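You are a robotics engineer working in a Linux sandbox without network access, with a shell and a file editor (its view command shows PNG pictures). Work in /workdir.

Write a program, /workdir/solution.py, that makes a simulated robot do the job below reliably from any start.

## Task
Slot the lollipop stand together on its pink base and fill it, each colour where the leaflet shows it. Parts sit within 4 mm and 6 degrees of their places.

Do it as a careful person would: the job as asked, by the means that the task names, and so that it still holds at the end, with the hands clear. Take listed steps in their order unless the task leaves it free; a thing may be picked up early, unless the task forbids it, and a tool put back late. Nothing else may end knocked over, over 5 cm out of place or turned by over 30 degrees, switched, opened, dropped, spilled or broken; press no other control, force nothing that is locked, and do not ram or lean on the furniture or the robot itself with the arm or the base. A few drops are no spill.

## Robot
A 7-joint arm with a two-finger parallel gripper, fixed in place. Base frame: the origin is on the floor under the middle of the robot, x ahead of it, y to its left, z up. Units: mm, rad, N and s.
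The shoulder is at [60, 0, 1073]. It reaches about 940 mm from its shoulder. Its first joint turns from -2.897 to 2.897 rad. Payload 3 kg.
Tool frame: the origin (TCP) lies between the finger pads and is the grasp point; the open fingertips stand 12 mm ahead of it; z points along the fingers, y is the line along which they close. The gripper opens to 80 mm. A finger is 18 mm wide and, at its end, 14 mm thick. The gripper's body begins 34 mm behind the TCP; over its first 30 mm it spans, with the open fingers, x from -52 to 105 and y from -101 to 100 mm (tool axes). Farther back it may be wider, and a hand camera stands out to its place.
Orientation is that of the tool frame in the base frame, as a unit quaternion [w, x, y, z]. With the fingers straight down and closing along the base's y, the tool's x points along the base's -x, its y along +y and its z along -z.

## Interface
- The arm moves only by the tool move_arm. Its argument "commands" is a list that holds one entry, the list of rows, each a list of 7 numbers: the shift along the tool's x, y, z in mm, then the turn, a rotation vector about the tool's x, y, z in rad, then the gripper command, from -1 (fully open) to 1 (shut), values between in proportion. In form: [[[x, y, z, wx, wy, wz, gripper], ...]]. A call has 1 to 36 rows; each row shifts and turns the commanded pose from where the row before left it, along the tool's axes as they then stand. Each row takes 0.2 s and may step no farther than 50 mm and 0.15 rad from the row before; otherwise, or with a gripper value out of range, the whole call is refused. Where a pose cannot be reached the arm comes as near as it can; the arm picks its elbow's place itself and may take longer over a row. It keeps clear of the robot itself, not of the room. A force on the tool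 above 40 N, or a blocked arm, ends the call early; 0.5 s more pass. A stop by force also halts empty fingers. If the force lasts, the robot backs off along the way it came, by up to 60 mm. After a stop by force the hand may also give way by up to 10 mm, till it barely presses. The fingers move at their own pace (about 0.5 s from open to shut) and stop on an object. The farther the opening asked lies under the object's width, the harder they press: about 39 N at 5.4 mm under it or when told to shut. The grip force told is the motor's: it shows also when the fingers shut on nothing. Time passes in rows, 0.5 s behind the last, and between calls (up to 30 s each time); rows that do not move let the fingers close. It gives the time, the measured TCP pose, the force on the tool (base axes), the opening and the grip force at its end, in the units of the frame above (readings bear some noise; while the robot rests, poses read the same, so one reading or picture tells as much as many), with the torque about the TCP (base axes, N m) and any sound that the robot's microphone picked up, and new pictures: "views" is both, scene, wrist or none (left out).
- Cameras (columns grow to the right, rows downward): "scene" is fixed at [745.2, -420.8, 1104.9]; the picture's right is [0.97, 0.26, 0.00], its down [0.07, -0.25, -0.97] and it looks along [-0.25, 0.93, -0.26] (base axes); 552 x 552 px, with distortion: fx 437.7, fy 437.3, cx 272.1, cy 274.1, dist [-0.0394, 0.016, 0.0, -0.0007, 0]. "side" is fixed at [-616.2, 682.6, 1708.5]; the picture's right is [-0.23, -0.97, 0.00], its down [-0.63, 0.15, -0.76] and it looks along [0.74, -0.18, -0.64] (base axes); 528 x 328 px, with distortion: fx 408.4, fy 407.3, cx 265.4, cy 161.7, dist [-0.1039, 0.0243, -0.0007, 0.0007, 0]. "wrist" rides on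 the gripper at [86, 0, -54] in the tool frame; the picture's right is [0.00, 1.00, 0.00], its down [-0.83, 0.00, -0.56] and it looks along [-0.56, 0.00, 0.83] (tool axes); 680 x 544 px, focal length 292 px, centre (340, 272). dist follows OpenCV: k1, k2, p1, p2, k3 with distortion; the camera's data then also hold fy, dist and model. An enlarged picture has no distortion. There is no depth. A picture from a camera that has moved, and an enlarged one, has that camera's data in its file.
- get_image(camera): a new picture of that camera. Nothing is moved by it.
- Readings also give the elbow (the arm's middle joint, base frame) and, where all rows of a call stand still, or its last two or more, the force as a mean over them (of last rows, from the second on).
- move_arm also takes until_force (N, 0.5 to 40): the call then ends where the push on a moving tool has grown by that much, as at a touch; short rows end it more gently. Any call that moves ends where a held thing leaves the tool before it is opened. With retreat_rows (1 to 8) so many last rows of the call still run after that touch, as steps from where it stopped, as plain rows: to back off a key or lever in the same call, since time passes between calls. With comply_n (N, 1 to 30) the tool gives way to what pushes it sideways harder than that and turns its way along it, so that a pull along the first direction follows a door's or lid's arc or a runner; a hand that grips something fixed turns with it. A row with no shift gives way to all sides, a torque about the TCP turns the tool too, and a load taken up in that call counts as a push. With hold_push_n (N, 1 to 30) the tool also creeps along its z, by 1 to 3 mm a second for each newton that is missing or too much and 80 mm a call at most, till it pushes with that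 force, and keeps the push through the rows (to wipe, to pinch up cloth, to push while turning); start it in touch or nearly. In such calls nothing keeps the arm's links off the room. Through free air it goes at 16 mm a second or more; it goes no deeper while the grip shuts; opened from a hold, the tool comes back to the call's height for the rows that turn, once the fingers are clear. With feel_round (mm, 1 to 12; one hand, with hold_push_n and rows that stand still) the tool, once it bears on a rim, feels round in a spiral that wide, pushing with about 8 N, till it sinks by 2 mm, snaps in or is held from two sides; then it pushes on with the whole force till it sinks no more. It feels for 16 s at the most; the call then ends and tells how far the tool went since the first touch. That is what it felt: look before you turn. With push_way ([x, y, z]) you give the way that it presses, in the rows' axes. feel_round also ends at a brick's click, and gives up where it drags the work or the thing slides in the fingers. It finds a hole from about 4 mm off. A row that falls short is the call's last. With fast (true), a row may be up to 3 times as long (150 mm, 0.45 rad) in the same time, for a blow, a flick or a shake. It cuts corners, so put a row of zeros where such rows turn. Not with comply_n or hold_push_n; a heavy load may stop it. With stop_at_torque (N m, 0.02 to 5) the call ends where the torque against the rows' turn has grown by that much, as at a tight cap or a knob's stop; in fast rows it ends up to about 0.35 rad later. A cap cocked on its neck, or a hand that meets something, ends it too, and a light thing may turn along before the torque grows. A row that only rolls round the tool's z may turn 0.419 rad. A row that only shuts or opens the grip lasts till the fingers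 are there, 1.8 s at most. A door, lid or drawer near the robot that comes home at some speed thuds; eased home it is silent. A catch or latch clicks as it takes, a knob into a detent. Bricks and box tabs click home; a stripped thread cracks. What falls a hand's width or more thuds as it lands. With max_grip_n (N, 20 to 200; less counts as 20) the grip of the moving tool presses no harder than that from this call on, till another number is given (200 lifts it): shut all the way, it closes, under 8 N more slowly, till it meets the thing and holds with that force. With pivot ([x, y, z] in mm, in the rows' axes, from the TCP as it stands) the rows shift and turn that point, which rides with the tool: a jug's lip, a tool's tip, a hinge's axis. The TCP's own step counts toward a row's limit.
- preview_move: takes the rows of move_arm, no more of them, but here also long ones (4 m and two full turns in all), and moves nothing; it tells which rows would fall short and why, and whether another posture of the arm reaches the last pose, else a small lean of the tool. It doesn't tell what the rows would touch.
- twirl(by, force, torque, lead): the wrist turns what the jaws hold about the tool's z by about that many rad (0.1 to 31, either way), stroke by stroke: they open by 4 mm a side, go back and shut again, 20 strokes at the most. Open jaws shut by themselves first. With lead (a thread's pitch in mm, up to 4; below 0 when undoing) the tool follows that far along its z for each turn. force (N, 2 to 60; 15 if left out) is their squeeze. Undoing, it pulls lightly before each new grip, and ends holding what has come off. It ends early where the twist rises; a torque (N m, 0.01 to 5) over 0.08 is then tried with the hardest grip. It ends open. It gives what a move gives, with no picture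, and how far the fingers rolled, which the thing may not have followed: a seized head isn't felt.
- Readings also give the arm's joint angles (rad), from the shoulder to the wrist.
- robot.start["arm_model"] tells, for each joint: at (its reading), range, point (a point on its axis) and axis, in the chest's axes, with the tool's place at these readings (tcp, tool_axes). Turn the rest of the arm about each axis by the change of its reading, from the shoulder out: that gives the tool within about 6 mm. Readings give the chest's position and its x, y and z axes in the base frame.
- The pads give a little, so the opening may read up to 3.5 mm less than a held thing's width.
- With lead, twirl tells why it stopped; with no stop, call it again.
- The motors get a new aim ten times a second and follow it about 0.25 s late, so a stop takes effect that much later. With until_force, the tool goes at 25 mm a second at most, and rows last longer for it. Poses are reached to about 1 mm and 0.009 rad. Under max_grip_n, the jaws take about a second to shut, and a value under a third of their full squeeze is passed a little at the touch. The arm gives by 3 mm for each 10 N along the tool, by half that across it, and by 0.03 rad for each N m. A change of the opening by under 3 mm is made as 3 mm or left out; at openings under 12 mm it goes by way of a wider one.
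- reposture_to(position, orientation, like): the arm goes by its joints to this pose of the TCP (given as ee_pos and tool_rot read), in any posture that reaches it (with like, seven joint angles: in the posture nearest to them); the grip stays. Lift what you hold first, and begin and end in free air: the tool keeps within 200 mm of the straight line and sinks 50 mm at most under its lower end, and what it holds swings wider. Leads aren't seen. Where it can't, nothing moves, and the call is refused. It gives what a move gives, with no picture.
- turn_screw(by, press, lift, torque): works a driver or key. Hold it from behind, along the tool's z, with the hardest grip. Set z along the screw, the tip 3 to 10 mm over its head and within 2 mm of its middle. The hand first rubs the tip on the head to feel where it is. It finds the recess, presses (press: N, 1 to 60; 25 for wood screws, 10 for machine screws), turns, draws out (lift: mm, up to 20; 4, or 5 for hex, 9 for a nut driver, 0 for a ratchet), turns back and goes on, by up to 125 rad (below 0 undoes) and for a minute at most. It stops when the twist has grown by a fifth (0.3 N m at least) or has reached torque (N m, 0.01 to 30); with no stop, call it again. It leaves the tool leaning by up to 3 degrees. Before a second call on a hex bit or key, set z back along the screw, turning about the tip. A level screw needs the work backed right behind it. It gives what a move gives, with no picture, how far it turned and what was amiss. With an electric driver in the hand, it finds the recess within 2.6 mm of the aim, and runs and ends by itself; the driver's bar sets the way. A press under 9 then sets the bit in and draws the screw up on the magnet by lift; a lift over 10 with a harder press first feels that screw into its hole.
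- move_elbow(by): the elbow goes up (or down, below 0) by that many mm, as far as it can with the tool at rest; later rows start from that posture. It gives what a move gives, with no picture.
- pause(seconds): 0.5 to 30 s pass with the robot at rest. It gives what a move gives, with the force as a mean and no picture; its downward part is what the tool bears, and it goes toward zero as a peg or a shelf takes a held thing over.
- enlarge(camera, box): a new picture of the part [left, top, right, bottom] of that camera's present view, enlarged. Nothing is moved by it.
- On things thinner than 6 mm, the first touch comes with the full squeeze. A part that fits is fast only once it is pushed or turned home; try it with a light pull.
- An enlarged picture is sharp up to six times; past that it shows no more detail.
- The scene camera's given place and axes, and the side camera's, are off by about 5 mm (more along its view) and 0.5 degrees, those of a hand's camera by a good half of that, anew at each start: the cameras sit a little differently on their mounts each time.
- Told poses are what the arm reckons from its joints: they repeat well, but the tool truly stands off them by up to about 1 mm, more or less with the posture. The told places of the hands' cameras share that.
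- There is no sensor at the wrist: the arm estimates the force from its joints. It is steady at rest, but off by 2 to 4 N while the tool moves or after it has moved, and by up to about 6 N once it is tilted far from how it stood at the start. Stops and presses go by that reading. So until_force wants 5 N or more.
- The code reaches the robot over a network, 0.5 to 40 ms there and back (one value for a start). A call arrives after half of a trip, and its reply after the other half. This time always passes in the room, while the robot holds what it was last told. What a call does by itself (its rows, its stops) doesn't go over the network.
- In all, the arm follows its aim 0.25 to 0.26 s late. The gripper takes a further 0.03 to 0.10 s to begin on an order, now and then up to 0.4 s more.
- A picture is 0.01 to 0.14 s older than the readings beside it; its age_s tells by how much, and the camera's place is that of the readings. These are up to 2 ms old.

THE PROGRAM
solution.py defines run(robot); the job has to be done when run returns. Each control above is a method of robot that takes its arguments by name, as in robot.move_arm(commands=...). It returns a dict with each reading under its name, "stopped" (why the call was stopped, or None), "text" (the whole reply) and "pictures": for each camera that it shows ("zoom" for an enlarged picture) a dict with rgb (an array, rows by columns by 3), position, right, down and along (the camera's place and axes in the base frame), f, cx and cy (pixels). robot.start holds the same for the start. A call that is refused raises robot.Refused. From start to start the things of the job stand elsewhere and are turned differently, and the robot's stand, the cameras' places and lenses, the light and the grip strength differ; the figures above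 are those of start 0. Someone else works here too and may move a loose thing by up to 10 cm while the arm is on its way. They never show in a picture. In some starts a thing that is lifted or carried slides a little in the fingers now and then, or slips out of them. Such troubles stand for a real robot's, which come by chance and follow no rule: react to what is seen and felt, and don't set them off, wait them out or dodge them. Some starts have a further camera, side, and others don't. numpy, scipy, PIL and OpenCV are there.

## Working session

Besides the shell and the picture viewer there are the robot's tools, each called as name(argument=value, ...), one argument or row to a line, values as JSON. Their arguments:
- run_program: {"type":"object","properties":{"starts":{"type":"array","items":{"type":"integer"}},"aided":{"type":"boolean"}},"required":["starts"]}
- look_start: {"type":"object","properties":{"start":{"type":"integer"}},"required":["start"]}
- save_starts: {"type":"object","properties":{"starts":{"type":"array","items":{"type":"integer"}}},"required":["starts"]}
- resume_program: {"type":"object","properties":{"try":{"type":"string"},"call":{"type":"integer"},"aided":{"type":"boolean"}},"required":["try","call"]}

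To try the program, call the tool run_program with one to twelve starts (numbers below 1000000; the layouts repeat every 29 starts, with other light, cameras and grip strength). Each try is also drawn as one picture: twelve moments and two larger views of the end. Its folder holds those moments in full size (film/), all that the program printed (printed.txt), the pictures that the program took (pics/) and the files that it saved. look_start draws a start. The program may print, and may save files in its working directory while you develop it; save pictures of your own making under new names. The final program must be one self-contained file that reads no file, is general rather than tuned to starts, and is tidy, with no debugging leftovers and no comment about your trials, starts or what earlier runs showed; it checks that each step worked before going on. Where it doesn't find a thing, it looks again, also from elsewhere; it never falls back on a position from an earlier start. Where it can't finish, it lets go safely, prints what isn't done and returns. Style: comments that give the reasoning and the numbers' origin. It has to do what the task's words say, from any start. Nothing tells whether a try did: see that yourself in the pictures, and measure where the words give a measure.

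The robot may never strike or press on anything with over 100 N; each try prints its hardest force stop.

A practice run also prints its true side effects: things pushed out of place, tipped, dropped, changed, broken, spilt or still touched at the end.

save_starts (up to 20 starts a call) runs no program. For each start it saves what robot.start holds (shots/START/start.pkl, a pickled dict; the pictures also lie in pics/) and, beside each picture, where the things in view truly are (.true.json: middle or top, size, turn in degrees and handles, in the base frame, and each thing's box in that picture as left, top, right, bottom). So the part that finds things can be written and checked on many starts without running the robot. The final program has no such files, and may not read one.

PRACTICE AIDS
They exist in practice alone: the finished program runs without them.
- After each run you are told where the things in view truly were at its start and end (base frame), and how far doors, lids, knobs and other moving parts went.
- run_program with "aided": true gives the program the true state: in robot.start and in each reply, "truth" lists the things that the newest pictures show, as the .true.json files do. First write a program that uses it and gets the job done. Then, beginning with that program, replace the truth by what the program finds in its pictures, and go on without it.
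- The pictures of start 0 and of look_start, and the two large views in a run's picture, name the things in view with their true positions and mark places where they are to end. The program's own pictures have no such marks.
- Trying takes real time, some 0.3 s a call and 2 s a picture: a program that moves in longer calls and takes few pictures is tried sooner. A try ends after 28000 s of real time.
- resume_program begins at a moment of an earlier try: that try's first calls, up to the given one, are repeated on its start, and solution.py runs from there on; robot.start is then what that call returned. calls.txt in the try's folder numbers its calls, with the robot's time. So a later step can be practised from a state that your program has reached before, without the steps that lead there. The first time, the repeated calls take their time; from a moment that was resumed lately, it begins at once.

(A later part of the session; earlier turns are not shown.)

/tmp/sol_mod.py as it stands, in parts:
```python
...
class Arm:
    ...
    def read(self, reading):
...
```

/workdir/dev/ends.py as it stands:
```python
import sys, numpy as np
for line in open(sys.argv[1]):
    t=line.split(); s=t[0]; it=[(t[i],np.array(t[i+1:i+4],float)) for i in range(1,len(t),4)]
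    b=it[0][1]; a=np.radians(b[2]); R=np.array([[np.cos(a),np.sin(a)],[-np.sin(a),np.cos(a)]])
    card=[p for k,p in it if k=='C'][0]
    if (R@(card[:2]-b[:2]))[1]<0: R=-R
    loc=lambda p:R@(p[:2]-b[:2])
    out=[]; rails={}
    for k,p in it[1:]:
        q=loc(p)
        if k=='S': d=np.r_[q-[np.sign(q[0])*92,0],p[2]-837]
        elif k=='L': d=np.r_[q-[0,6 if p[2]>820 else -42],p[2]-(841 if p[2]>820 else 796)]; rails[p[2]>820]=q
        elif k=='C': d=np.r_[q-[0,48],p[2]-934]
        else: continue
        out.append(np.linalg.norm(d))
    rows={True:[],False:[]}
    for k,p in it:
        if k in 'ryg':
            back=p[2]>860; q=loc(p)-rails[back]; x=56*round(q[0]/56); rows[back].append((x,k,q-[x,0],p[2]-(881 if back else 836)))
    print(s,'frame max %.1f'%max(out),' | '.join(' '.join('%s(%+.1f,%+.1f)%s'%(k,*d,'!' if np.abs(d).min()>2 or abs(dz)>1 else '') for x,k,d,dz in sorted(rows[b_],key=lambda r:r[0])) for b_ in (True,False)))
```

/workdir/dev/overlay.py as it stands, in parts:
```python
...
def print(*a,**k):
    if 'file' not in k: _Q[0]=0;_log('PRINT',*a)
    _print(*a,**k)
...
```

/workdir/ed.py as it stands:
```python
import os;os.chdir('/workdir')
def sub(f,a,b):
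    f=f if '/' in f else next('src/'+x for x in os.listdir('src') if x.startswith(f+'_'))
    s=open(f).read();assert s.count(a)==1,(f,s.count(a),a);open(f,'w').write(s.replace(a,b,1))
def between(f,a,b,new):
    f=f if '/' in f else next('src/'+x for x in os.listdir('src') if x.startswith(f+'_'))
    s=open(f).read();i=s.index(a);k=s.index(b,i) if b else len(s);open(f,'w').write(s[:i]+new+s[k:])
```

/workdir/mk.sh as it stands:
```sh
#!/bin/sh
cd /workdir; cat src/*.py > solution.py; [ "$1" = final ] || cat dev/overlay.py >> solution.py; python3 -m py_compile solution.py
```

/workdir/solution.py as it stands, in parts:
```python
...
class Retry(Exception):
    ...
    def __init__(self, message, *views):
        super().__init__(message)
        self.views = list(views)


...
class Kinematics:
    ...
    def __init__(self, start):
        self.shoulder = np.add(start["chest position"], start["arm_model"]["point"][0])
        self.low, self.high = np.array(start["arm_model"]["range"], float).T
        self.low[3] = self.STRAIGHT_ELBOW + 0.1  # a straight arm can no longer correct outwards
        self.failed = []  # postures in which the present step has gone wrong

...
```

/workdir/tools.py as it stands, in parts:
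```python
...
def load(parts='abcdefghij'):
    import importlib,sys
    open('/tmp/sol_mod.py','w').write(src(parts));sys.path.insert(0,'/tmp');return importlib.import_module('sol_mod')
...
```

```bash
cd /workdir && awk '/TAKE card/{f=1} /TAKE (red|green|yellow)/{if(f)exit} f' runs/061_start5018/log.txt | grep -E 'TAKE|held|hover|lower|PRINT|RELEASE' | cut -c1-170 | head -48
```

```text
  278 c179 TAKE card [120.9 728.6 747.5] cost 0.9 gap 17 rise 65 z [  0.1   0.1 -10. ] cpu 42
  301 c194     held card v 48 sup 0.79 first 0.79/1 slid [-1.6  0.6  0.2] [ 0.7 -4.4 -0.3] err [ 3.2 -2.5  6.1] 1 op 2.4
  309 c201     held card v 49 sup 0.85 first 0.85/1 slid [-0.3  0.3  0. ] [ 0.1 -0.2  0. ] err [ 0.6 -3.4  7.7] 2 op 2.4
  311 c203     held card v 50 sup 0.90 first 0.90/1 slid [ 0.2 -0.1  0. ] [-0.  0.  0.] err [ 1.7 -2.8  7. ] 2 op 2.4
  311 c203   hover 0 [ 0.2 -0.7 40.4] [ 0.2 -0.3 40.7] F [-0.1  0.5 -1.4]
  316 c205     held card v 51 sup 0.97 first 0.97/1 slid [-0.5  0.3  0. ] [ 0.  -0.5 -0.1] err [ 1.1 -3.2  6.9] 0 op 2.4
  316 c205   lower [ 0.7 -0.   5.4] [ 0.7 -0.4  9.7] F [ 1.7 -0.5  0.1]
  319 c208     held card v 52 sup 0.85 first 0.85/1 slid [0.2 0.1 0. ] [ 0.  0. -0.] err [ 0.5 -3.3  7.1] 3 op 2.4
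  320 c210     held card v 53 sup 0.86 first 0.86/1 slid [-0.2 -0.1  0. ] [ 0.  -0.1 -0. ] err [ 0.7 -2.9  7.4] 3 op 2.4
  322 c212     held card v 54 sup 0.87 first 0.87/1 slid [0.1 0.1 0. ] [-0.  0. -0.] err [ 0.6 -2.8  7.2] 3 op 2.4
  324 c214   hover 1 [ 1.   0.1 42.7] [ 1.  -0.  39.6] F [ 0.7 -1.9 -2.5]
  328 c216     held card v 55 sup 0.71 first 0.71/1 slid [-0.2 -0.3  0. ] [-0.  -0.4 -0. ] err [ 1.4 -2.9  6.2] 0 op 2.4
  328 c216   lower [1.5 0.2 6.3] [ 1.5 -0.1  7.1] F [0.8 0.2 0. ]
  331 c219     held card v 56 sup 0.84 first 0.84/1 slid [-0.2  0.3  0. ] [-0.  -0.5 -0. ] err [ 0.5 -2.8  6.5] 1 op 2.4
  332 c220   hover -1 [-1.3 -0.  41.1] [-1.3 -0.1 40.8] F [-1.2 -1.1 -3.4]
  337 c222     held card v 57 sup 0.99 first 0.99/1 slid [-0.2 -0.1  0. ] [ 0.  -0.3 -0.1] err [ 0.6 -2.4  6.8] 0 op 2.4
  337 c222   lower [ 0.8 -0.1  6.2] [ 0.8 -0.2  8.5] F [ 0.4 -0.2  0. ]
  340 c225     held card v 58 sup 0.83 first 0.83/1 slid [0.1 0.1 0. ] [ 0.  -0.3  0. ] err [ 0.6 -3.1  6.1] 2 op 2.4
  341 c226   hover 2 [ 1.7  0.4 42.3] [ 1.7  0.4 41.1] F [ 0.6  0.3 -2.1]
  346 c228     held card v 59 sup 0.98 first 0.98/1 slid [-0.1 -0.3  0. ] [-0.  -0.3  0. ] err [ 0.2 -2.4  6.3] 0 op 2.4
  346 c228   lower [1.7 0.  5.7] [ 1.7 -0.3  8.2] F [-0.2 -1.  -0.2]
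  348 c231     held card v 60 sup 0.83 first 0.83/1 slid [-0.2  0.2  0. ] [-0.  -0.3 -0. ] err [ 0.5 -2.2  6.5] 2 op 2.4
  349 c233     held card v 61 sup 0.86 first 0.86/1 slid [0.3 0.1 0. ] [-0. -0. -0.] err [ 0.4 -2.4  6.6] 2 op 2.4
  350 c235     held card v 62 sup 0.90 first 0.90/1 slid [ 0.2 -0.4  0. ] [-0.  -0.1  0.1] err [ 0.8 -2.5  6.4] 2 op 2.4
  352 c236   hover -2 [-2.  -0.6 42.2] [-2.   0.6 40. ] F [ 0.5 -0.2 -1.7]
  356 c238     held card v 63 sup 0.73 first 0.73/1 slid [-0.2  0.3  0. ] [ 0.  -0.2 -0. ] err [ 0.6 -3.4  5.8] 1 op 2.4
  356 c238   lower [ 1.6 -0.3  6. ] [ 1.6 -0.   7. ] F [ 0.3  0.7 -1.2]
  359 c240 PRINT Trying again: the header card does not go in
  371 c247     held card v 64 sup 0.87 first 0.87/1 slid [-0.2 -0.2  0. ] [-0.  -0.3  0.1] err [-3.3  0.4  5.8] 2 op 2.4
  380 c251 RELEASE [ 0.7 -0.9 -2.6]
  398 c264 TAKE card [129.8 727.4 748.3] cost 1.2 gap 17 rise 55 z [  0.1   0.1 -10. ] cpu 51
  420 c276     held card v 70 sup 0.75 first 0.75/1 slid [0.6 0.5 0. ] [-1.  -1.1  0.1] err [-3.2 -0.   3.4] 1 op 2.4
  431 c283     held card v 71 sup 0.97 first 0.97/1 slid [ 0.2 -0.3  0. ] [ 0.1 -0.1 -0.1] err [ 1.2 -2.2  4.8] 1 op 2.4
  433 c285     held card v 72 sup 0.94 first 0.94/1 slid [-0.1  0.3 -0. ] [ 0.  -0.1 -0.1] err [ 1.3 -3.   4.5] 1 op 2.4
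  433 c285   hover 0 [-0.3  0.  40.4] [-0.3 -0.6 41.6] F [ 0.5 -0.3 -1.3]
  438 c287     held card v 73 sup 0.97 first 0.97/1 slid [-0.2 -0.2 -0. ] [-0.  -0.1 -0. ] err [ 1.5 -2.4  4.9] 0 op 2.4
  438 c287   lower [0.2 0.2 3.8] [ 0.2 -0.3  7.2] F [ 1.4 -1.8 -0. ]
  441 c290     held card v 74 sup 0.94 first 0.94/1 slid [-0.2 -0.4 -0. ] [ 0.  -0.2 -0. ] err [ 1.2 -2.6  4.6] 2 op 2.4
  442 c292     held card v 75 sup 0.93 first 0.93/1 slid [0.2 0.7 0. ] [ 0. -0. -0.] err [ 0.2 -2.7  5.4] 3 op 2.4
  443 c294     held card v 76 sup 0.94 first 0.94/1 slid [ 0.1 -0.5 -0. ] [ 0. -0. -0.] err [ 1.4 -2.4  5.3] 3 op 2.4
  445 c296   hover 1 [ 1.3  0.5 42.5] [ 1.3  0.2 39.4] F [-0.4  0.1 -2.5]
  450 c298     held card v 77 sup 0.92 first 0.92/1 slid [ 0.1  0.3 -0. ] [-0.1 -0.2 -0. ] err [ 1.7 -2.8  4.2] 1 op 2.4
  450 c298   lower [ 2.6 -0.   4.7] [2.6 0.2 4.7] F [ 1.2 -0.6 -0.4]
  451 c299 RELEASE [ 0.  -0.7 -0.1]
```

```bash
cd /workdir && grep -n "home\|CARD_NOTCH" src/c_shapes.py | head; python3 - <<'E'
import glob,re,numpy as np
np.set_printoptions(precision=1,suppress=True,linewidth=200)
A=[]
for f in sorted(glob.glob('/workdir/runs/0[3-9]*/log.txt')):
    L=open(f).read().split('\n');last=None;piv=None;new=False
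    for l in L:
        if ' TAKE ' in l: last=None;new=True
        if 'held card' in l:
            v=re.findall(r'\[([^\]]*)\]',l)
            if new: piv=float(v[1].split()[1]);new=False
            last=float(v[2].split()[2]) if len(v)>2 else None
        if '  lower' in l and last is not None:
            v=re.findall(r'\[([^\]]*)\]',l);A.append([int(f.split('/')[3][:3]),int(f.split('start')[1].split('/')[0]),float(v[0].split()[2]),float(v[1].split()[2]),last,piv])
A=np.array(A);h=A[:,2:4].max(1);true=A[:,2:4].mean(1)-A[:,4]
print(len(A),np.percentile(h,[0,5,50,80,90,100]),np.percentile(A[:,4],[0,5,50,90,100]),np.percentile(A[:,5],[0,5,25,50,75,95,100]))
print(np.c_[A,true][(h>4.5)|(h<-2.5)])
E
```

```text
11:CARD_HEIGHT, CARD_THICKNESS, CARD_NOTCH = 92.0, 3.0, 12.0
84:        self.entry, self.home = snags[0], 0.56 * snags[-1]  # below home it is past the last snag
147:            prism(notched(CARD_HEIGHT, 3.7, CARD_NOTCH, 4), CARD_THICKNESS), 0.65,
148:            feet=[-SLOT_X * X, SLOT_X * X], snags=[SIDE_HEIGHT - FORK_FLOOR + CARD_NOTCH, CARD_NOTCH],
75 [-1.7 -0.6  1.1  4.8  7.  17. ] [-2.9 -1.4  1.2  5.8  6.9] [-4.4 -4.4 -1.2 -0.3  0.1  1.   2.5]
[[  32.    41.     2.7    4.7    2.9   -3.4    0.8]
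 [  34.    53.     4.3    6.3    5.4   -1.5   -0.1]
 [  34.    86.     3.4    5.     3.7   -3.1    0.5]
 [  43.   102.     3.3    4.8    3.1   -2.7    0.9]
 [  43.   120.     3.     5.5    4.9   -2.5   -0.7]
 [  43.    53.     4.2    7.     5.7   -1.7   -0.1]
 [  43.    53.     5.     7.6    6.5   -1.7   -0.2]
 [  43.    53.     5.     6.9    6.    -1.7   -0. ]
 [  43.    53.    17.    17.     5.7   -1.7   11.3]
 [  43.    53.     5.3    6.9    6.    -1.7    0.1]
 [  46.  1023.     3.4    5.7    5.4   -1.3   -0.9]
 [  61.  5018.     5.4    9.7    6.9   -4.4    0.6]
 [  61.  5018.     6.3    7.1    6.2   -4.4    0.5]
 [  61.  5018.     6.2    8.5    6.8   -4.4    0.5]
 [  61.  5018.     5.7    8.2    6.3   -4.4    0.6]
 [  61.  5018.     6.     7.     5.8   -4.4    0.7]
 [  61.  5018.     3.8    7.2    4.9   -1.1    0.6]
 [  61.  5018.     4.7    4.7    4.2   -1.1    0.5]]
```

```bash
cd /workdir && sed -n 74,88p src/c_shapes.py; sed -n 132,150p src/c_shapes.py
```

```text
class Part(Shape):
    """A shape whose feet go into the stand, and find their way from play off.

    snags are the heights above their place at which the feet can meet something instead, from the first to the last.
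    sag is about how far it can slide down in the fingers and still be held: it is carried that much higher.
    """

    def __init__(self, *shape, feet, snags, play, sag):
        super().__init__(*shape)
        self.feet, self.play, self.sag = np.array(feet, float), play, sag
        self.entry, self.home = snags[0], 0.56 * snags[-1]  # below home it is past the last snag


class Lollipop(Part):
    PROFILE = ([(18 - down, down, -1) for down in (9, 10.3, 11.6, 13)]  # radius, way down from the ball's middle, slope
       for x in (-SLOT_X, SLOT_X)]))  # the dark of a slot begins below its chamfer
SIDE = Part("side", "wood", [
    box(-65, 65, -3, 3, 0, 40), box(-65, -57.5, -3, 3, 30, 50), box(-26.5, -10, -3, 3, 30, 50),
    box(-18, 65, -3, 3, 30, 85), box(-18, -9.5, -3, 3, 75, 95), box(21.5, 40, -3, 3, 75, 95),
    box(32, 65, -3, 3, 75, 150), box(32, 46, -3, 3, 140, 175), box(50, 65, -3, 3, 140, 175)], prism([
        (-65, 0), (65, 0), (65, 175), (51.7, 175), (50, 172), (50, 150), (46, 150), (46, 172), (44.3, 175), (32, 175),
        (32, 95), (23, 95), (21.5, 92.5), (21.5, 85), (-9.5, 85), (-9.5, 92.5), (-11, 95), (-18, 95), (-18, 50),
        (-25, 50), (-26.5, 47.5), (-26.5, 40), (-57.5, 40), (-57.5, 47.5), (-59, 50), (-65, 50)], 6),
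    feet=[-65 * X, 65 * X], snags=[SLOT_DEPTH], play=1.5, sag=20)
RAIL = Part("rail", "white", [box(-108, 108, -15, 15, 0, RAIL_HEIGHT)], np.vstack(
    [prism(notched(RAIL_HEIGHT, 3.5, RAIL_NOTCH), RAIL_WIDTH)]
    + [rim(np.array([3.9 * level(a) + [x, 0, RAIL_HEIGHT] for a in np.arange(0, 360, 30) * DEG]), 45 * DEG)
       for x in HOLE_XS]),
    feet=[-SLOT_X * X, SLOT_X * X], snags=[LIP_HEIGHT + RAIL_NOTCH, RAIL_NOTCH], play=1, sag=5)
CARD = Part("card", "blue", [box(-108, 108, -1.5, 1.5, 0, CARD_HEIGHT)],
            prism(notched(CARD_HEIGHT, 3.7, CARD_NOTCH, 4), CARD_THICKNESS), 0.65,
            feet=[-SLOT_X * X, SLOT_X * X], snags=[SIDE_HEIGHT - FORK_FLOOR + CARD_NOTCH, CARD_NOTCH],
            play=1, sag=15)
HOLDER = Shape("panel holder", "wood", [box(-115, 115, -62, 62, 0, HOLDER_HEIGHT)],
```

```bash
cd /workdir && python3 - <<'E'
from ed import *
sub('c','''    sag is about how far it can slide down in the fingers and still be held: it is carried that much higher.
''','''    sag is about how far it can slide down in the fingers and still be held: it is carried that much higher.
    bias is how much too high it tends to be measured in the hand, which happens to a thing that is seen edge on.
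''')
sub('c',"def __init__(self, *shape, feet, snags, play, sag):","def __init__(self, *shape, feet, snags, play, sag, bias=0):")
sub('c',"0.56 * snags[-1]  #","0.56 * snags[-1] + bias  #")
sub('c',"            play=1, sag=15)","            play=1, sag=15, bias=2.5)")
E
./mk.sh final; python3 dev/lint.py; python3 - <<'E'
import glob,re,collections,numpy as np
np.set_printoptions(precision=1,suppress=True,linewidth=200)
A=collections.defaultdict(list)
for f in sorted(glob.glob('/workdir/runs/0[4-9]*/log.txt')):
    for l in open(f):
        if ' TAKE ' in l: k=l.split('[')[0].split()[-1]
        if '  lower' in l: A[k].append(max(float(v.split()[2]) for v in re.findall(r'\[([^\]]*)\]',l)[:-1]))
for k,a in A.items(): a=np.sort(a);print(k,len(a),a[:4],np.median(a),a[-14:])
E
cp solution.py dev/final_v6.py; md5sum solution.py
```

```text
unused {'rim'}
unknown attr set()
long [] lines 2146
side 90 [-0.1  0.1  0.1  0.2] 0.8 [ 1.3  1.4  1.4  1.7 14.4 14.6 14.7 14.7 14.7 14.7 14.7 15.1 15.1 15.2]
rail 81 [-0.2 -0.1 -0.1 -0.1] 0.5 [0.7 0.7 0.8 0.8 0.9 0.9 0.9 0.9 0.9 0.9 1.  1.1 5.6 5.6]
card 47 [-1.7 -1.2 -0.7 -0.6] 1.3 [ 4.8  5.5  5.7  6.9  6.9  7.   7.   7.1  7.2  7.6  8.2  8.5  9.7 17. ]
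lollipop 215 [1.6 1.6 1.7 1.7] 2.0 [2.3 2.3 2.3 2.3 2.3 2.3 2.3 2.4 2.4 2.4 2.4 2.4 2.5 3.5]
5dbeae72e8cd1e964ba43ab43e79faf7  solution.py
```

run_program(
  starts=[5027,5028,5029,5030,5031,5032,5033,5034,5035,5036],
)

```text
start 5027: the program ran to its end; ended at 658 s after 485 calls; force stops 0; side effects: none; picture: runs/062_start5027/film.png
truly, at the start (base frame, mm): stand base middle [452.0, 605.0, 752.0], turned 46.0 degrees; stepped side middle [122.0, 717.0, 833.0], turned -48.0 degrees; stepped side middle [208.0, 687.0, 833.0], turned 132.0 degrees; drilled rail middle [-13.0, 645.0, 751.0], turned 148.0 degrees; drilled rail middle [279.0, 384.0, 751.0], turned -13.0 degrees; header card middle [116.0, 658.0, 792.0], turned -48.0 degrees; red lollipop middle [601.0, 108.0, 748.0], turned 117.0 degrees; yellow lollipop middle [457.0, 371.0, 748.0], turned -71.0 degrees; green lollipop middle [634.0, 324.0, 748.0], turned -179.0 degrees; green lollipop middle [459.0, 412.0, 748.0], turned -42.0 degrees; red lollipop middle [744.0, 222.0, 748.0], turned -175.0 degrees; yellow lollipop middle [410.0, 199.0, 748.0], turned -100.0 degrees; drilled block middle [536.0, 273.0, 754.0], turned -51.0 degrees
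truly, at the end (base frame, mm): stand base middle [452.0, 605.0, 752.0], turned 46.0 degrees; stepped side middle [387.0, 540.0, 837.0], turned 136.0 degrees; stepped side middle [516.0, 671.0, 837.0], turned 136.0 degrees; drilled rail middle [447.0, 610.0, 841.0], turned -134.0 degrees; drilled rail middle [481.0, 577.0, 796.0], turned -134.0 degrees; header card middle [417.0, 639.0, 934.0], turned -134.0 degrees; red lollipop middle [440.0, 539.0, 836.0], turned -124.0 degrees; yellow lollipop middle [479.0, 579.0, 836.0], turned -134.0 degrees; green lollipop middle [518.0, 619.0, 836.0], turned 168.0 degrees; green lollipop middle [406.0, 573.0, 881.0], turned -119.0 degrees; red lollipop middle [445.0, 613.0, 881.0], turned -174.0 degrees; yellow lollipop middle [484.0, 654.0, 881.0], turned -178.0 degrees; leaflet middle [791.0, 434.0, 873.0], turned -52.0 degrees; drilled block middle [536.0, 273.0, 754.0], turned -51.0 degrees

start 5028: the program ran to its end; ended at 955 s after 625 calls; force stops 0; side effects: none; picture: runs/062_start5028/film.png
truly, at the start (base frame, mm): stand base middle [453.0, 467.0, 752.0], turned -45.0 degrees; stepped side middle [210.0, 729.0, 833.0], turned -15.0 degrees; stepped side middle [299.0, 751.0, 833.0], turned 165.0 degrees; drilled rail middle [70.0, 654.0, 751.0], turned 147.0 degrees; drilled rail middle [304.0, 406.0, 751.0], turned -45.0 degrees; header card middle [237.0, 676.0, 792.0], turned -15.0 degrees; red lollipop middle [572.0, 110.0, 748.0], turned 150.0 degrees; yellow lollipop middle [397.0, 201.0, 745.0], turned 147.0 degrees; green lollipop middle [516.0, 611.0, 748.0], turned 152.0 degrees; green lollipop middle [756.0, 191.0, 748.0], turned 74.0 degrees; red lollipop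 middle [716.0, 326.0, 748.0], turned -136.0 degrees; yellow lollipop middle [638.0, 422.0, 748.0], turned 81.0 degrees; drilled block middle [608.0, 255.0, 754.0], turned -45.0 degrees; panel holder middle [248.0, 719.0, 753.0], turned -15.0 degrees
truly, at the end (base frame, mm): stand base middle [486.0, 534.0, 752.0], turned -46.0 degrees; stepped side middle [423.0, 601.0, 837.0], turned 44.0 degrees; stepped side middle [550.0, 468.0, 837.0], turned 44.0 degrees; drilled rail middle [491.0, 539.0, 841.0], turned 134.0 degrees; drilled rail middle [456.0, 506.0, 796.0], turned -46.0 degrees; header card middle [521.0, 568.0, 934.0], turned -46.0 degrees; red lollipop middle [420.0, 548.0, 836.0], turned 108.0 degrees; yellow lollipop middle [532.0, 501.0, 881.0], turned 156.0 degrees; green lollipop middle [454.0, 582.0, 881.0], turned 124.0 degrees; green lollipop middle [498.0, 468.0, 836.0], turned -153.0 degrees; red lollipop middle [494.0, 541.0, 881.0], turned 120.0 degrees; yellow lollipop middle [458.0, 508.0, 836.0], turned 112.0 degrees; drilled block middle [608.0, 255.0, 754.0], turned -45.0 degrees; leaflet middle [877.0, 428.0, 873.0], turned -40.0 degrees
Trying again: the stand is not where it was

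start 5029: the program ran to its end; ended at 853 s after 582 calls; force stops 0; side effects: none; picture: runs/062_start5029/film.png
truly, at the start (base frame, mm): stand base middle [561.0, 348.0, 752.0], turned -44.0 degrees; stepped side middle [345.0, 618.0, 833.0], turned -18.0 degrees; stepped side middle [435.0, 635.0, 833.0], turned 162.0 degrees; drilled rail middle [301.0, 446.0, 751.0], turned -64.0 degrees; drilled rail middle [593.0, 70.0, 751.0], turned 137.0 degrees; header card middle [370.0, 564.0, 792.0], turned -18.0 degrees; red lollipop middle [730.0, 229.0, 748.0], turned -152.0 degrees; yellow lollipop middle [850.0, -5.0, 748.0], turned -69.0 degrees; green lollipop middle [612.0, 150.0, 748.0], turned 12.0 degrees; green lollipop middle [807.0, 240.0, 748.0], turned 40.0 degrees; red lollipop middle [517.0, 194.0, 748.0], turned 64.0 degrees; yellow lollipop middle [900.0, 135.0, 748.0], turned -64.0 degrees
truly, at the end (base frame, mm): stand base middle [561.0, 348.0, 752.0], turned -44.0 degrees; stepped side middle [495.0, 412.0, 837.0], turned 46.0 degrees; stepped side middle [628.0, 285.0, 837.0], turned 46.0 degrees; drilled rail middle [533.0, 318.0, 796.0], turned 136.0 degrees; drilled rail middle [566.0, 353.0, 841.0], turned -44.0 degrees; header card middle [595.0, 383.0, 934.0], turned 136.0 degrees; red lollipop middle [568.0, 355.0, 881.0], turned 121.0 degrees; yellow lollipop middle [609.0, 316.0, 881.0], turned 145.0 degrees; green lollipop middle [575.0, 282.0, 836.0], turned -72.0 degrees; green lollipop middle [528.0, 394.0, 881.0], turned 159.0 degrees; red lollipop middle [495.0, 359.0, 836.0], turned 90.0 degrees; yellow lollipop middle [535.0, 320.0, 836.0], turned 147.0 degrees; drilled block middle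 [703.0, 139.0, 754.0], turned -44.0 degrees
Trying again: the green lollipop is not where it was
Trying again: the green lollipop had to be pushed into the open

start 5030: the program ran to its end; ended at 847 s after 585 calls; force stops 0; side effects: none; picture: runs/062_start5030/film.png
truly, at the start (base frame, mm): stand base middle [357.0, 498.0, 752.0], turned 32.0 degrees; stepped side middle [169.0, 735.0, 833.0], turned -19.0 degrees; stepped side middle [259.0, 750.0, 833.0], turned 161.0 degrees; drilled rail middle [98.0, 617.0, 751.0], turned 135.0 degrees; drilled rail middle [217.0, 359.0, 751.0], turned 120.0 degrees; header card middle [192.0, 680.0, 792.0], turned -19.0 degrees; red lollipop middle [689.0, 177.0, 748.0], turned 116.0 degrees; yellow lollipop middle [594.0, 476.0, 748.0], turned -126.0 degrees; green lollipop middle [715.0, 338.0, 748.0], turned 55.0 degrees; green lollipop middle [416.0, 258.0, 748.0], turned 36.0 degrees; red lollipop middle [571.0, 374.0, 748.0], turned -154.0 degrees; yellow lollipop middle [432.0, 173.0, 748.0], turned -105.0 degrees; panel holder middle [207.0, 722.0, 753.0], turned -19.0 degrees
truly, at the end (base frame, mm): stand base middle [357.0, 498.0, 752.0], turned 32.0 degrees; stepped side middle [279.0, 449.0, 837.0], turned 122.0 degrees; stepped side middle [434.0, 548.0, 837.0], turned 122.0 degrees; drilled rail middle [353.0, 504.0, 841.0], turned 32.0 degrees; drilled rail middle [379.0, 463.0, 796.0], turned 33.0 degrees; header card middle [330.0, 539.0, 934.0], turned -148.0 degrees; red lollipop middle [331.0, 436.0, 836.0], turned -176.0 degrees; yellow lollipop middle [400.0, 537.0, 881.0], turned -139.0 degrees; green lollipop middle [305.0, 477.0, 881.0], turned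 -174.0 degrees; green lollipop middle [425.0, 496.0, 836.0], turned -139.0 degrees; red lollipop middle [352.0, 507.0, 881.0], turned -163.0 degrees; yellow lollipop middle [377.0, 466.0, 836.0], turned 169.0 degrees; drilled block middle [537.0, 255.0, 754.0], turned -45.0 degrees
Trying again: the side has slid in the fingers

start 5031: the program ran to its end; ended at 1336 s after 840 calls; force stops 0; side effects: none; picture: runs/062_start5031/film.png
truly, at the start (base frame, mm): stand base middle [482.0, 356.0, 752.0], turned -41.0 degrees; stepped side middle [267.0, 599.0, 833.0], turned -58.0 degrees; stepped side middle [346.0, 555.0, 833.0], turned 122.0 degrees; drilled rail middle [204.0, 459.0, 751.0], turned 142.0 degrees; drilled rail middle [364.0, 220.0, 751.0], turned -53.0 degrees; header card middle [250.0, 542.0, 792.0], turned -58.0 degrees; red lollipop middle [810.0, 112.0, 748.0], turned 101.0 degrees; yellow lollipop middle [682.0, 302.0, 748.0], turned -30.0 degrees; green lollipop middle [535.0, 53.0, 748.0], turned 176.0 degrees; green lollipop middle [610.0, 56.0, 748.0], turned -140.0 degrees; red lollipop middle [757.0, 211.0, 748.0], turned 133.0 degrees; yellow lollipop middle [494.0, 146.0, 748.0], turned -42.0 degrees; drilled block middle [643.0, 148.0, 754.0], turned -45.0 degrees
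truly, at the end (base frame, mm): stand base middle [482.0, 357.0, 752.0], turned -41.0 degrees; stepped side middle [413.0, 417.0, 837.0], turned 49.0 degrees; stepped side middle [552.0, 297.0, 837.0], turned 49.0 degrees; drilled rail middle [455.0, 326.0, 796.0], turned -41.0 degrees; drilled rail middle [487.0, 362.0, 841.0], turned 139.0 degrees; header card middle [514.0, 394.0, 934.0], turned 139.0 degrees; red lollipop middle [415.0, 364.0, 836.0], turned 156.0 degrees; yellow lollipop middle [457.0, 329.0, 836.0], turned 101.0 degrees; green lollipop middle [500.0, 292.0, 836.0], turned -176.0 degrees; green lollipop middle [447.0, 401.0, 881.0], turned 124.0 degrees; red lollipop middle [489.0, 365.0, 881.0], turned 152.0 degrees; yellow lollipop middle [532.0, 328.0, 881.0], turned 133.0 degrees; drilled block middle [643.0, 148.0, 754.0], turned -45.0 degrees
Trying again: the yellow lollipop has slipped out
Trying again: the side has slid in the fingers
Trying again: the card has slid in the fingers
Trying again: the arm was stopped on its way

start 5032: the program ran to its end; ended at 894 s after 609 calls; force stops 0; side effects: none; picture: runs/062_start5032/film.png
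truly, at the start (base frame, mm): stand base middle [552.0, 402.0, 752.0], turned -47.0 degrees; stepped side middle [372.0, 684.0, 833.0], turned -38.0 degrees; stepped side middle [462.0, 669.0, 833.0], turned 142.0 degrees; drilled rail middle [249.0, 564.0, 751.0], turned -38.0 degrees; drilled rail middle [406.0, 328.0, 751.0], turned -43.0 degrees; header card middle [376.0, 625.0, 792.0], turned -38.0 degrees; red lollipop middle [624.0, 481.0, 748.0], turned 75.0 degrees; yellow lollipop middle [554.0, 195.0, 748.0], turned -143.0 degrees; green lollipop middle [902.0, 222.0, 748.0], turned 12.0 degrees; green lollipop middle [633.0, 135.0, 748.0], turned -56.0 degrees; red lollipop middle [791.0, 346.0, 748.0], turned 84.0 degrees; yellow lollipop middle [704.0, 78.0, 748.0], turned 88.0 degrees; drilled block middle [714.0, 219.0, 754.0], turned -45.0 degrees
truly, at the end (base frame, mm): stand base middle [552.0, 402.0, 752.0], turned -47.0 degrees; stepped side middle [489.0, 470.0, 837.0], turned 43.0 degrees; stepped side middle [615.0, 336.0, 837.0], turned 43.0 degrees; drilled rail middle [557.0, 408.0, 841.0], turned 133.0 degrees; drilled rail middle [522.0, 374.0, 796.0], turned 133.0 degrees; header card middle [587.0, 436.0, 934.0], turned 133.0 degrees; red lollipop middle [485.0, 417.0, 836.0], turned 113.0 degrees; yellow lollipop middle [597.0, 369.0, 881.0], turned 111.0 degrees; green lollipop middle [563.0, 335.0, 836.0], turned -180.0 degrees; green lollipop middle [521.0, 450.0, 881.0], turned 112.0 degrees; red lollipop middle [558.0, 411.0, 881.0], turned 115.0 degrees; yellow lollipop middle [525.0, 376.0, 836.0], turned 111.0 degrees; drilled block middle [714.0, 219.0, 754.0], turned -45.0 degrees
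Trying again: the green lollipop is not where it was

start 5033: the program ran to its end; ended at 718 s after 503 calls; force stops 0; side effects: none; picture: runs/062_start5033/film.png
truly, at the start (base frame, mm): stand base middle [436.0, 566.0, 752.0], turned 44.0 degrees; stepped side middle [204.0, 715.0, 833.0], turned -11.0 degrees; stepped side middle [291.0, 743.0, 833.0], turned 169.0 degrees; drilled rail middle [86.0, 620.0, 751.0], turned -49.0 degrees; drilled rail middle [306.0, 355.0, 751.0], turned -44.0 degrees; header card middle [234.0, 664.0, 792.0], turned -11.0 degrees; red lollipop middle [540.0, 401.0, 748.0], turned -58.0 degrees; yellow lollipop middle [650.0, 184.0, 748.0], turned 145.0 degrees; green lollipop middle [445.0, 283.0, 748.0], turned -137.0 degrees; green lollipop middle [435.0, 220.0, 748.0], turned -122.0 degrees; red lollipop middle [551.0, 142.0, 748.0], turned 174.0 degrees; yellow lollipop middle [719.0, 190.0, 748.0], turned 90.0 degrees
truly, at the end (base frame, mm): stand base middle [436.0, 566.0, 752.0], turned 44.0 degrees; stepped side middle [369.0, 503.0, 837.0], turned 134.0 degrees; stepped side middle [502.0, 630.0, 837.0], turned 134.0 degrees; drilled rail middle [431.0, 571.0, 841.0], turned -136.0 degrees; drilled rail middle [464.0, 537.0, 796.0], turned -136.0 degrees; header card middle [402.0, 601.0, 934.0], turned -136.0 degrees; red lollipop middle [429.0, 573.0, 881.0], turned -103.0 degrees; yellow lollipop middle [469.0, 612.0, 881.0], turned -58.0 degrees; green lollipop middle [388.0, 535.0, 881.0], turned -151.0 degrees; green lollipop middle [504.0, 578.0, 836.0], turned -165.0 degrees; red lollipop middle [422.0, 501.0, 836.0], turned -156.0 degrees; yellow lollipop middle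 [463.0, 540.0, 836.0], turned -152.0 degrees; drilled block middle [573.0, 290.0, 754.0], turned -45.0 degrees; leaflet middle [810.0, 383.0, 873.0], turned -46.0 degrees
Trying again: the red lollipop had to be pushed into the open

start 5034: the program ran to its end; ended at 891 s after 606 calls; force stops 0; side effects: none; picture: runs/062_start5034/film.png
truly, at the start (base frame, mm): stand base middle [485.0, 461.0, 752.0], turned -43.0 degrees; stepped side middle [297.0, 739.0, 833.0], turned -69.0 degrees; stepped side middle [366.0, 680.0, 833.0], turned 111.0 degrees; drilled rail middle [152.0, 553.0, 751.0], turned -58.0 degrees; drilled rail middle [439.0, 277.0, 751.0], turned 133.0 degrees; header card middle [270.0, 687.0, 792.0], turned -69.0 degrees; red lollipop middle [600.0, 76.0, 748.0], turned 48.0 degrees; yellow lollipop middle [734.0, 288.0, 748.0], turned 118.0 degrees; green lollipop middle [571.0, 176.0, 748.0], turned -130.0 degrees; green lollipop middle [831.0, 211.0, 748.0], turned 10.0 degrees; red lollipop middle [760.0, 157.0, 748.0], turned 13.0 degrees; yellow lollipop middle [663.0, 360.0, 748.0], turned 89.0 degrees; drilled block middle [643.0, 219.0, 754.0], turned -45.0 degrees
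truly, at the end (base frame, mm): stand base middle [485.0, 461.0, 752.0], turned -43.0 degrees; stepped side middle [418.0, 524.0, 837.0], turned 47.0 degrees; stepped side middle [553.0, 399.0, 837.0], turned 47.0 degrees; drilled rail middle [489.0, 467.0, 841.0], turned 137.0 degrees; drilled rail middle [457.0, 432.0, 796.0], turned -43.0 degrees; header card middle [518.0, 498.0, 934.0], turned 137.0 degrees; red lollipop middle [492.0, 468.0, 881.0], turned 96.0 degrees; yellow lollipop middle [460.0, 433.0, 836.0], turned 119.0 degrees; green lollipop middle [500.0, 395.0, 836.0], turned 165.0 degrees; green lollipop middle [450.0, 507.0, 881.0], turned 87.0 degrees; red lollipop middle [418.0, 472.0, 836.0], turned 135.0 degrees; yellow lollipop middle [533.0, 431.0, 881.0], turned 107.0 degrees; drilled block middle [643.0, 219.0, 754.0], turned -45.0 degrees; leaflet middle [846.0, 474.0, 873.0], turned -52.0 degrees
Trying again: the green lollipop had to be pushed into the open
Trying again: the card has slid in the fingers

start 5035: the program ran to its end; ended at 629 s after 452 calls; force stops 0; side effects: none; picture: runs/062_start5035/film.png
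truly, at the start (base frame, mm): stand base middle [561.0, 358.0, 752.0], turned 90.0 degrees; stepped side middle [579.0, 665.0, 833.0], turned -89.0 degrees; stepped side middle [625.0, 586.0, 833.0], turned 91.0 degrees; drilled rail middle [424.0, 629.0, 751.0], turned 86.0 degrees; drilled rail middle [423.0, 389.0, 751.0], turned -87.0 degrees; header card middle [536.0, 623.0, 792.0], turned -89.0 degrees; red lollipop middle [724.0, -67.0, 748.0], turned 140.0 degrees; yellow lollipop middle [748.0, 201.0, 748.0], turned 30.0 degrees; green lollipop middle [430.0, 2.0, 748.0], turned 5.0 degrees; green lollipop middle [396.0, 224.0, 748.0], turned -33.0 degrees; red lollipop middle [468.0, 97.0, 748.0], turned -177.0 degrees; yellow lollipop middle [491.0, 209.0, 748.0], turned -64.0 degrees
truly, at the end (base frame, mm): stand base middle [561.0, 358.0, 752.0], turned 90.0 degrees; stepped side middle [561.0, 450.0, 837.0], turned 0.0 degrees; stepped side middle [562.0, 266.0, 837.0], turned 0.0 degrees; drilled rail middle [568.0, 359.0, 841.0], turned 90.0 degrees; drilled rail middle [520.0, 358.0, 796.0], turned -90.0 degrees; header card middle [610.0, 359.0, 934.0], turned -90.0 degrees; red lollipop middle [567.0, 357.0, 881.0], turned 69.0 degrees; yellow lollipop middle [523.0, 359.0, 836.0], turned 86.0 degrees; green lollipop middle [566.0, 412.0, 881.0], turned 82.0 degrees; green lollipop middle [523.0, 303.0, 836.0], turned 145.0 degrees; red lollipop middle [523.0, 414.0, 836.0], turned 79.0 degrees; yellow lollipop middle [565.0, 301.0, 881.0], turned 114.0 degrees; drilled block middle [560.0, 100.0, 754.0], turned -90.0 degrees

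start 5036: the program ran to its end; ended at 736 s after 529 calls; force stops 0; side effects: none; picture: runs/062_start5036/film.png
truly, at the start (base frame, mm): stand base middle [434.0, 452.0, 752.0], turned -47.0 degrees; stepped side middle [257.0, 745.0, 833.0], turned -62.0 degrees; stepped side middle [333.0, 695.0, 833.0], turned 118.0 degrees; drilled rail middle [180.0, 573.0, 751.0], turned 114.0 degrees; drilled rail middle [388.0, 316.0, 751.0], turned 137.0 degrees; header card middle [236.0, 689.0, 792.0], turned -62.0 degrees; red lollipop middle [519.0, 131.0, 748.0], turned 33.0 degrees; yellow lollipop middle [750.0, 110.0, 748.0], turned -45.0 degrees; green lollipop middle [326.0, 291.0, 748.0], turned -144.0 degrees; green lollipop middle [717.0, 375.0, 748.0], turned -74.0 degrees; red lollipop middle [518.0, 338.0, 749.0], turned 153.0 degrees; yellow lollipop middle [545.0, 188.0, 748.0], turned -156.0 degrees; drilled block middle [608.0, 255.0, 754.0], turned -45.0 degrees; panel holder middle [276.0, 710.0, 753.0], turned -62.0 degrees
truly, at the end (base frame, mm): stand base middle [434.0, 452.0, 752.0], turned -47.0 degrees; stepped side middle [372.0, 520.0, 837.0], turned 43.0 degrees; stepped side middle [497.0, 385.0, 837.0], turned 43.0 degrees; drilled rail middle [439.0, 457.0, 841.0], turned 133.0 degrees; drilled rail middle [404.0, 424.0, 796.0], turned -47.0 degrees; header card middle [469.0, 485.0, 934.0], turned -47.0 degrees; red lollipop middle [442.0, 459.0, 881.0], turned 145.0 degrees; yellow lollipop middle [481.0, 418.0, 881.0], turned 147.0 degrees; green lollipop middle [404.0, 500.0, 881.0], turned 144.0 degrees; green lollipop middle [444.0, 387.0, 836.0], turned 169.0 degrees; red lollipop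 middle [368.0, 468.0, 836.0], turned -70.0 degrees; yellow lollipop middle [406.0, 427.0, 836.0], turned 175.0 degrees; drilled block middle [610.0, 253.0, 754.0], turned -45.0 degrees; leaflet middle [807.0, 549.0, 873.0], turned -38.0 degrees
```

```bash
cd /workdir && cat > ends/062.txt <<'E'
5027 B 452 605 46 S 387 540 837 S 516 671 837 L 447 610 841 L 481 577 796 C 417 639 934 r 440 539 836 y 479 579 836 g 518 619 836 g 406 573 881 r 445 613 881 y 484 654 881
5028 B 486 534 -46 S 423 601 837 S 550 468 837 L 491 539 841 L 456 506 796 C 521 568 934 r 420 548 836 y 532 501 881 g 454 582 881 g 498 468 836 r 494 541 881 y 458 508 836
5029 B 561 348 -44 S 495 412 837 S 628 285 837 L 533 318 796 L 566 353 841 C 595 383 934 r 568 355 881 y 609 316 881 g 575 282 836 g 528 394 881 r 495 359 836 y 535 320 836
5030 B 357 498 32 S 279 449 837 S 434 548 837 L 353 504 841 L 379 463 796 C 330 539 934 r 331 436 836 y 400 537 881 g 305 477 881 g 425 496 836 r 352 507 881 y 377 466 836
5031 B 482 357 -41 S 413 417 837 S 552 297 837 L 455 326 796 L 487 362 841 C 514 394 934 r 415 364 836 y 457 329 836 g 500 292 836 g 447 401 881 r 489 365 881 y 532 328 881
5032 B 552 402 -47 S 489 470 837 S 615 336 837 L 557 408 841 L 522 374 796 C 587 436 934 r 485 417 836 y 597 369 881 g 563 335 836 g 521 450 881 r 558 411 881 y 525 376 836
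5033 B 436 566 44 S 369 503 837 S 502 630 837 L 431 571 841 L 464 537 796 C 402 601 934 r 429 573 881 y 469 612 881 g 388 535 881 g 504 578 836 r 422 501 836 y 463 540 836
5034 B 485 461 -43 S 418 524 837 S 553 399 837 L 489 467 841 L 457 432 796 C 518 498 934 r 492 468 881 y 460 433 836 g 500 395 836 g 450 507 881 r 418 472 836 y 533 431 881
5035 B 561 358 90 S 561 450 837 S 562 266 837 L 568 359 841 L 520 358 796 C 610 359 934 r 567 357 881 y 523 359 836 g 566 412 881 g 523 303 836 r 523 414 836 y 565 301 881
5036 B 434 452 -47 S 372 520 837 S 497 385 837 L 439 457 841 L 404 424 796 C 469 485 934 r 442 459 881 y 481 418 881 g 404 500 881 g 444 387 836 r 368 468 836 y 406 427 836
E
python3 dev/ends.py ends/062.txt; OMP_NUM_THREADS=1 python3 dev/tilts.py 062; grep -v -E '^[0-9]+ [0-9.]+ s [a-z_]+$' runs/062_start5031/calls.txt | head -5 | cut -c1-200
```

```text
5027 frame max 1.7 g(+0.9,+3.8) r(+0.8,+3.5) y(+1.4,+3.9) | r(+0.2,+3.1) y(+0.0,+2.8) g(-0.1,+2.6)
5028 frame max 1.2 g(-0.6,+3.3) r(+0.6,+3.5) y(-0.2,+3.1) | r(+0.8,+3.3) y(-0.0,+2.8) g(+0.5,+3.8)
5029 frame max 1.2 g(+0.2,+3.1) r(+0.0,+2.8) y(+0.6,+3.3) | r(+0.2,+3.1) y(+0.0,+2.8) g(-0.8,+3.3)
5030 frame max 1.6 g(+1.0,+2.5) r(+0.7,+3.1) y(+1.3,+3.1) | r(+1.0,+2.5) y(-0.1,+3.6) g(+0.5,+3.6)
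5031 frame max 1.2 g(+0.2,+3.2) r(-0.5,+3.6) y(+0.3,+3.9) | r(+0.9,+2.4) y(-0.5,+3.6) g(+0.3,+3.9)
5032 frame max 2.0 g(+0.7,+2.3) r(-1.5,+2.8) y(-0.2,+2.7) | r(-0.7,+2.3) y(+0.6,+3.6) g(+0.5,+3.4)
5033 frame max 1.7 g(+0.1,+4.0) r(-0.0,+2.8) y(-0.2,+3.1) | r(+0.8,+3.3) y(+1.4,+2.9) g(+1.3,+1.7)
5034 frame max 1.9 g(+0.2,+2.7) r(+1.5,+2.8) y(+0.7,+3.7) | r(+0.2,+2.7) y(+1.5,+2.8) g(+0.7,+2.3)
5035 frame max 1.4 g(+3.0,-2.0)! r(+2.0,-1.0) y(+2.0,-3.0) | r(+0.0,+3.0) y(-1.0,+3.0) g(-1.0,+3.0)
5036 frame max 1.1 g(+0.7,+3.7) r(+0.6,+3.6) y(+1.2,+4.1) | r(-0.7,+3.7) y(-0.8,+3.5) g(-1.7,+4.0)
5027  yb(+1.8,+6.1) rb(+0.6,+5.9) gb(+0.6,+6.2) gf(-0.6,+5.3) yf(+0.4,+5.6) rf(-0.2,+6.3)
5028 uncal gb(-0.1,+5.0) rb(+2.8,+4.9) yb(+0.7,+5.5) rf(+0.6,+6.4) yf(-0.4,+5.2) gf(+1.1,+4.9)
5029  yb(+0.2,+5.9) rb(-0.1,+6.7) gb(+0.5,+6.1) gf(-0.2,+5.8) yf(-0.1,+6.3) rf(+0.9,+7.1)
5030  yb(+2.1,+6.2) rb(+1.1,+5.1) gb(+0.1,+6.2) gf(+1.5,+6.2) yf(+0.7,+6.2) rf(+0.7,+6.1)
5031  yb(+0.1,+6.2) rb(-0.1,+7.1) gb(+0.5,+6.7) gf(-0.1,+7.0) yf(-1.4,+6.7) rf(+0.4,+6.7)
5032  yb(-0.2,+6.0) rb(-2.1,+6.8) gb(+0.9,+6.0) gf(+1.8,+6.7) yf(+1.3,+6.2) rf(-1.0,+5.0)
5033  yb(+0.3,+6.0) rb(-0.7,+5.7) gb(-0.6,+6.3) gf(+2.0,+5.6) yf(+1.6,+6.4) rf(+0.2,+6.2)
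5034  yb(-0.0,+6.0) rb(+1.5,+7.0) gb(-0.2,+5.6) gf(+0.8,+6.3) yf(+1.9,+6.8) rf(-0.4,+6.3)
5035  gb(+6.1,-2.3) rb(+3.2,-1.6) yb(+2.5,-5.9) rf(-0.3,+6.5) yf(+0.3,+5.9) gf(+0.2,+5.5)
5036  gb(+1.6,+6.0) rb(+2.3,+6.2) yb(+2.0,+6.5) rf(-0.2,+6.3) yf(-1.0,+6.5) gf(-1.9,+6.1)
```

View /workdir/runs/062_start5031/film.png

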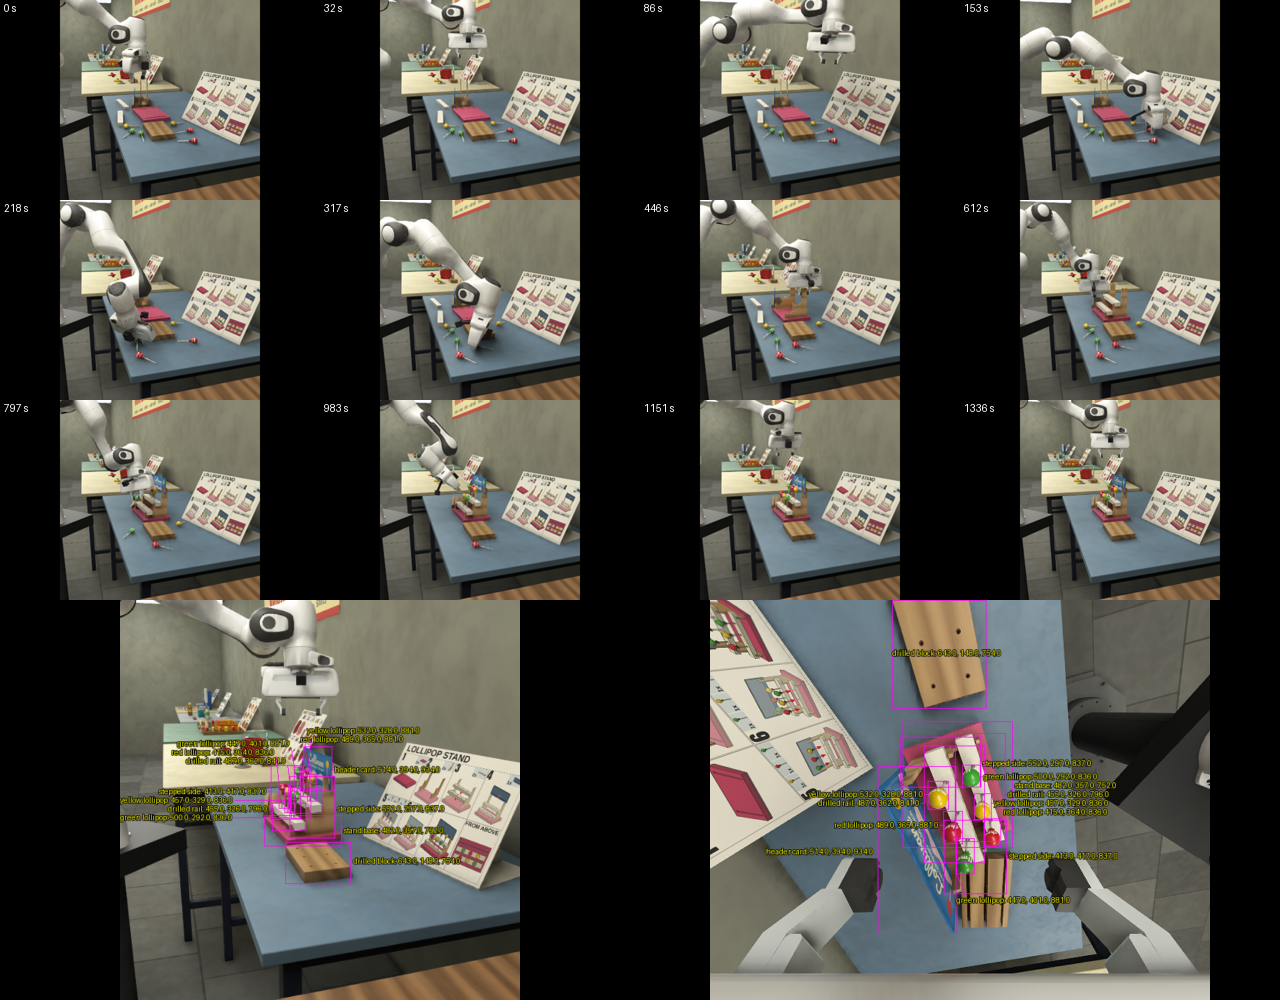

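```bash
cd /workdir && python3 - <<'E'
from tools import *
fs=sorted(glob.glob('runs/062_start5031/pics/*wrist.json'),key=lambda f:int(f.split('/')[-1].split('_')[0]))
print(' '.join('%d:%d,%d,%d'%(i,*np.round(np.array(json.load(open(f))['position'])/10)) for i,f in enumerate(fs) if i>95))
E
```

```text
96:64,-3,86 97:65,-4,90 98:42,22,89 99:46,32,117 100:51,17,119 101:58,3,117 102:44,18,90 103:43,20,87 104:43,21,90 105:38,32,94 106:38,32,91 107:38,32,89 108:35,30,94 109:54,6,90 110:54,4,86 111:55,4,90 112:53,20,88 113:53,20,86 114:53,20,84 115:54,15,87 116:70,28,90 117:70,31,87 118:70,32,90 119:39,24,89 120:39,24,87 121:39,24,85 122:37,21,90 123:71,0,90 124:73,1,87 125:74,2,90 126:40,26,90 127:40,26,87 128:40,26,85 129:39,22,89 130:49,23,100 131:49,23,100 132:36,46,117 133:46,34,119 134:56,22,117 135:58,30,105 136:58,30,105 137:53,41,105 138:53,41,105 139:36,46,117 140:46,33,119 141:56,22,117 142:59,39,103 143:59,39,103 144:36,46,117 145:46,34,119 146:56,22,117 147:48,45,105 148:49,45,105 149:36,46,117 150:46,33,119 151:56,22,117 152:39,39,101 153:40,39,101 154:42,37,100 155:42,37,100 156:36,46,117 157:46,33,119 158:56,22,117
```

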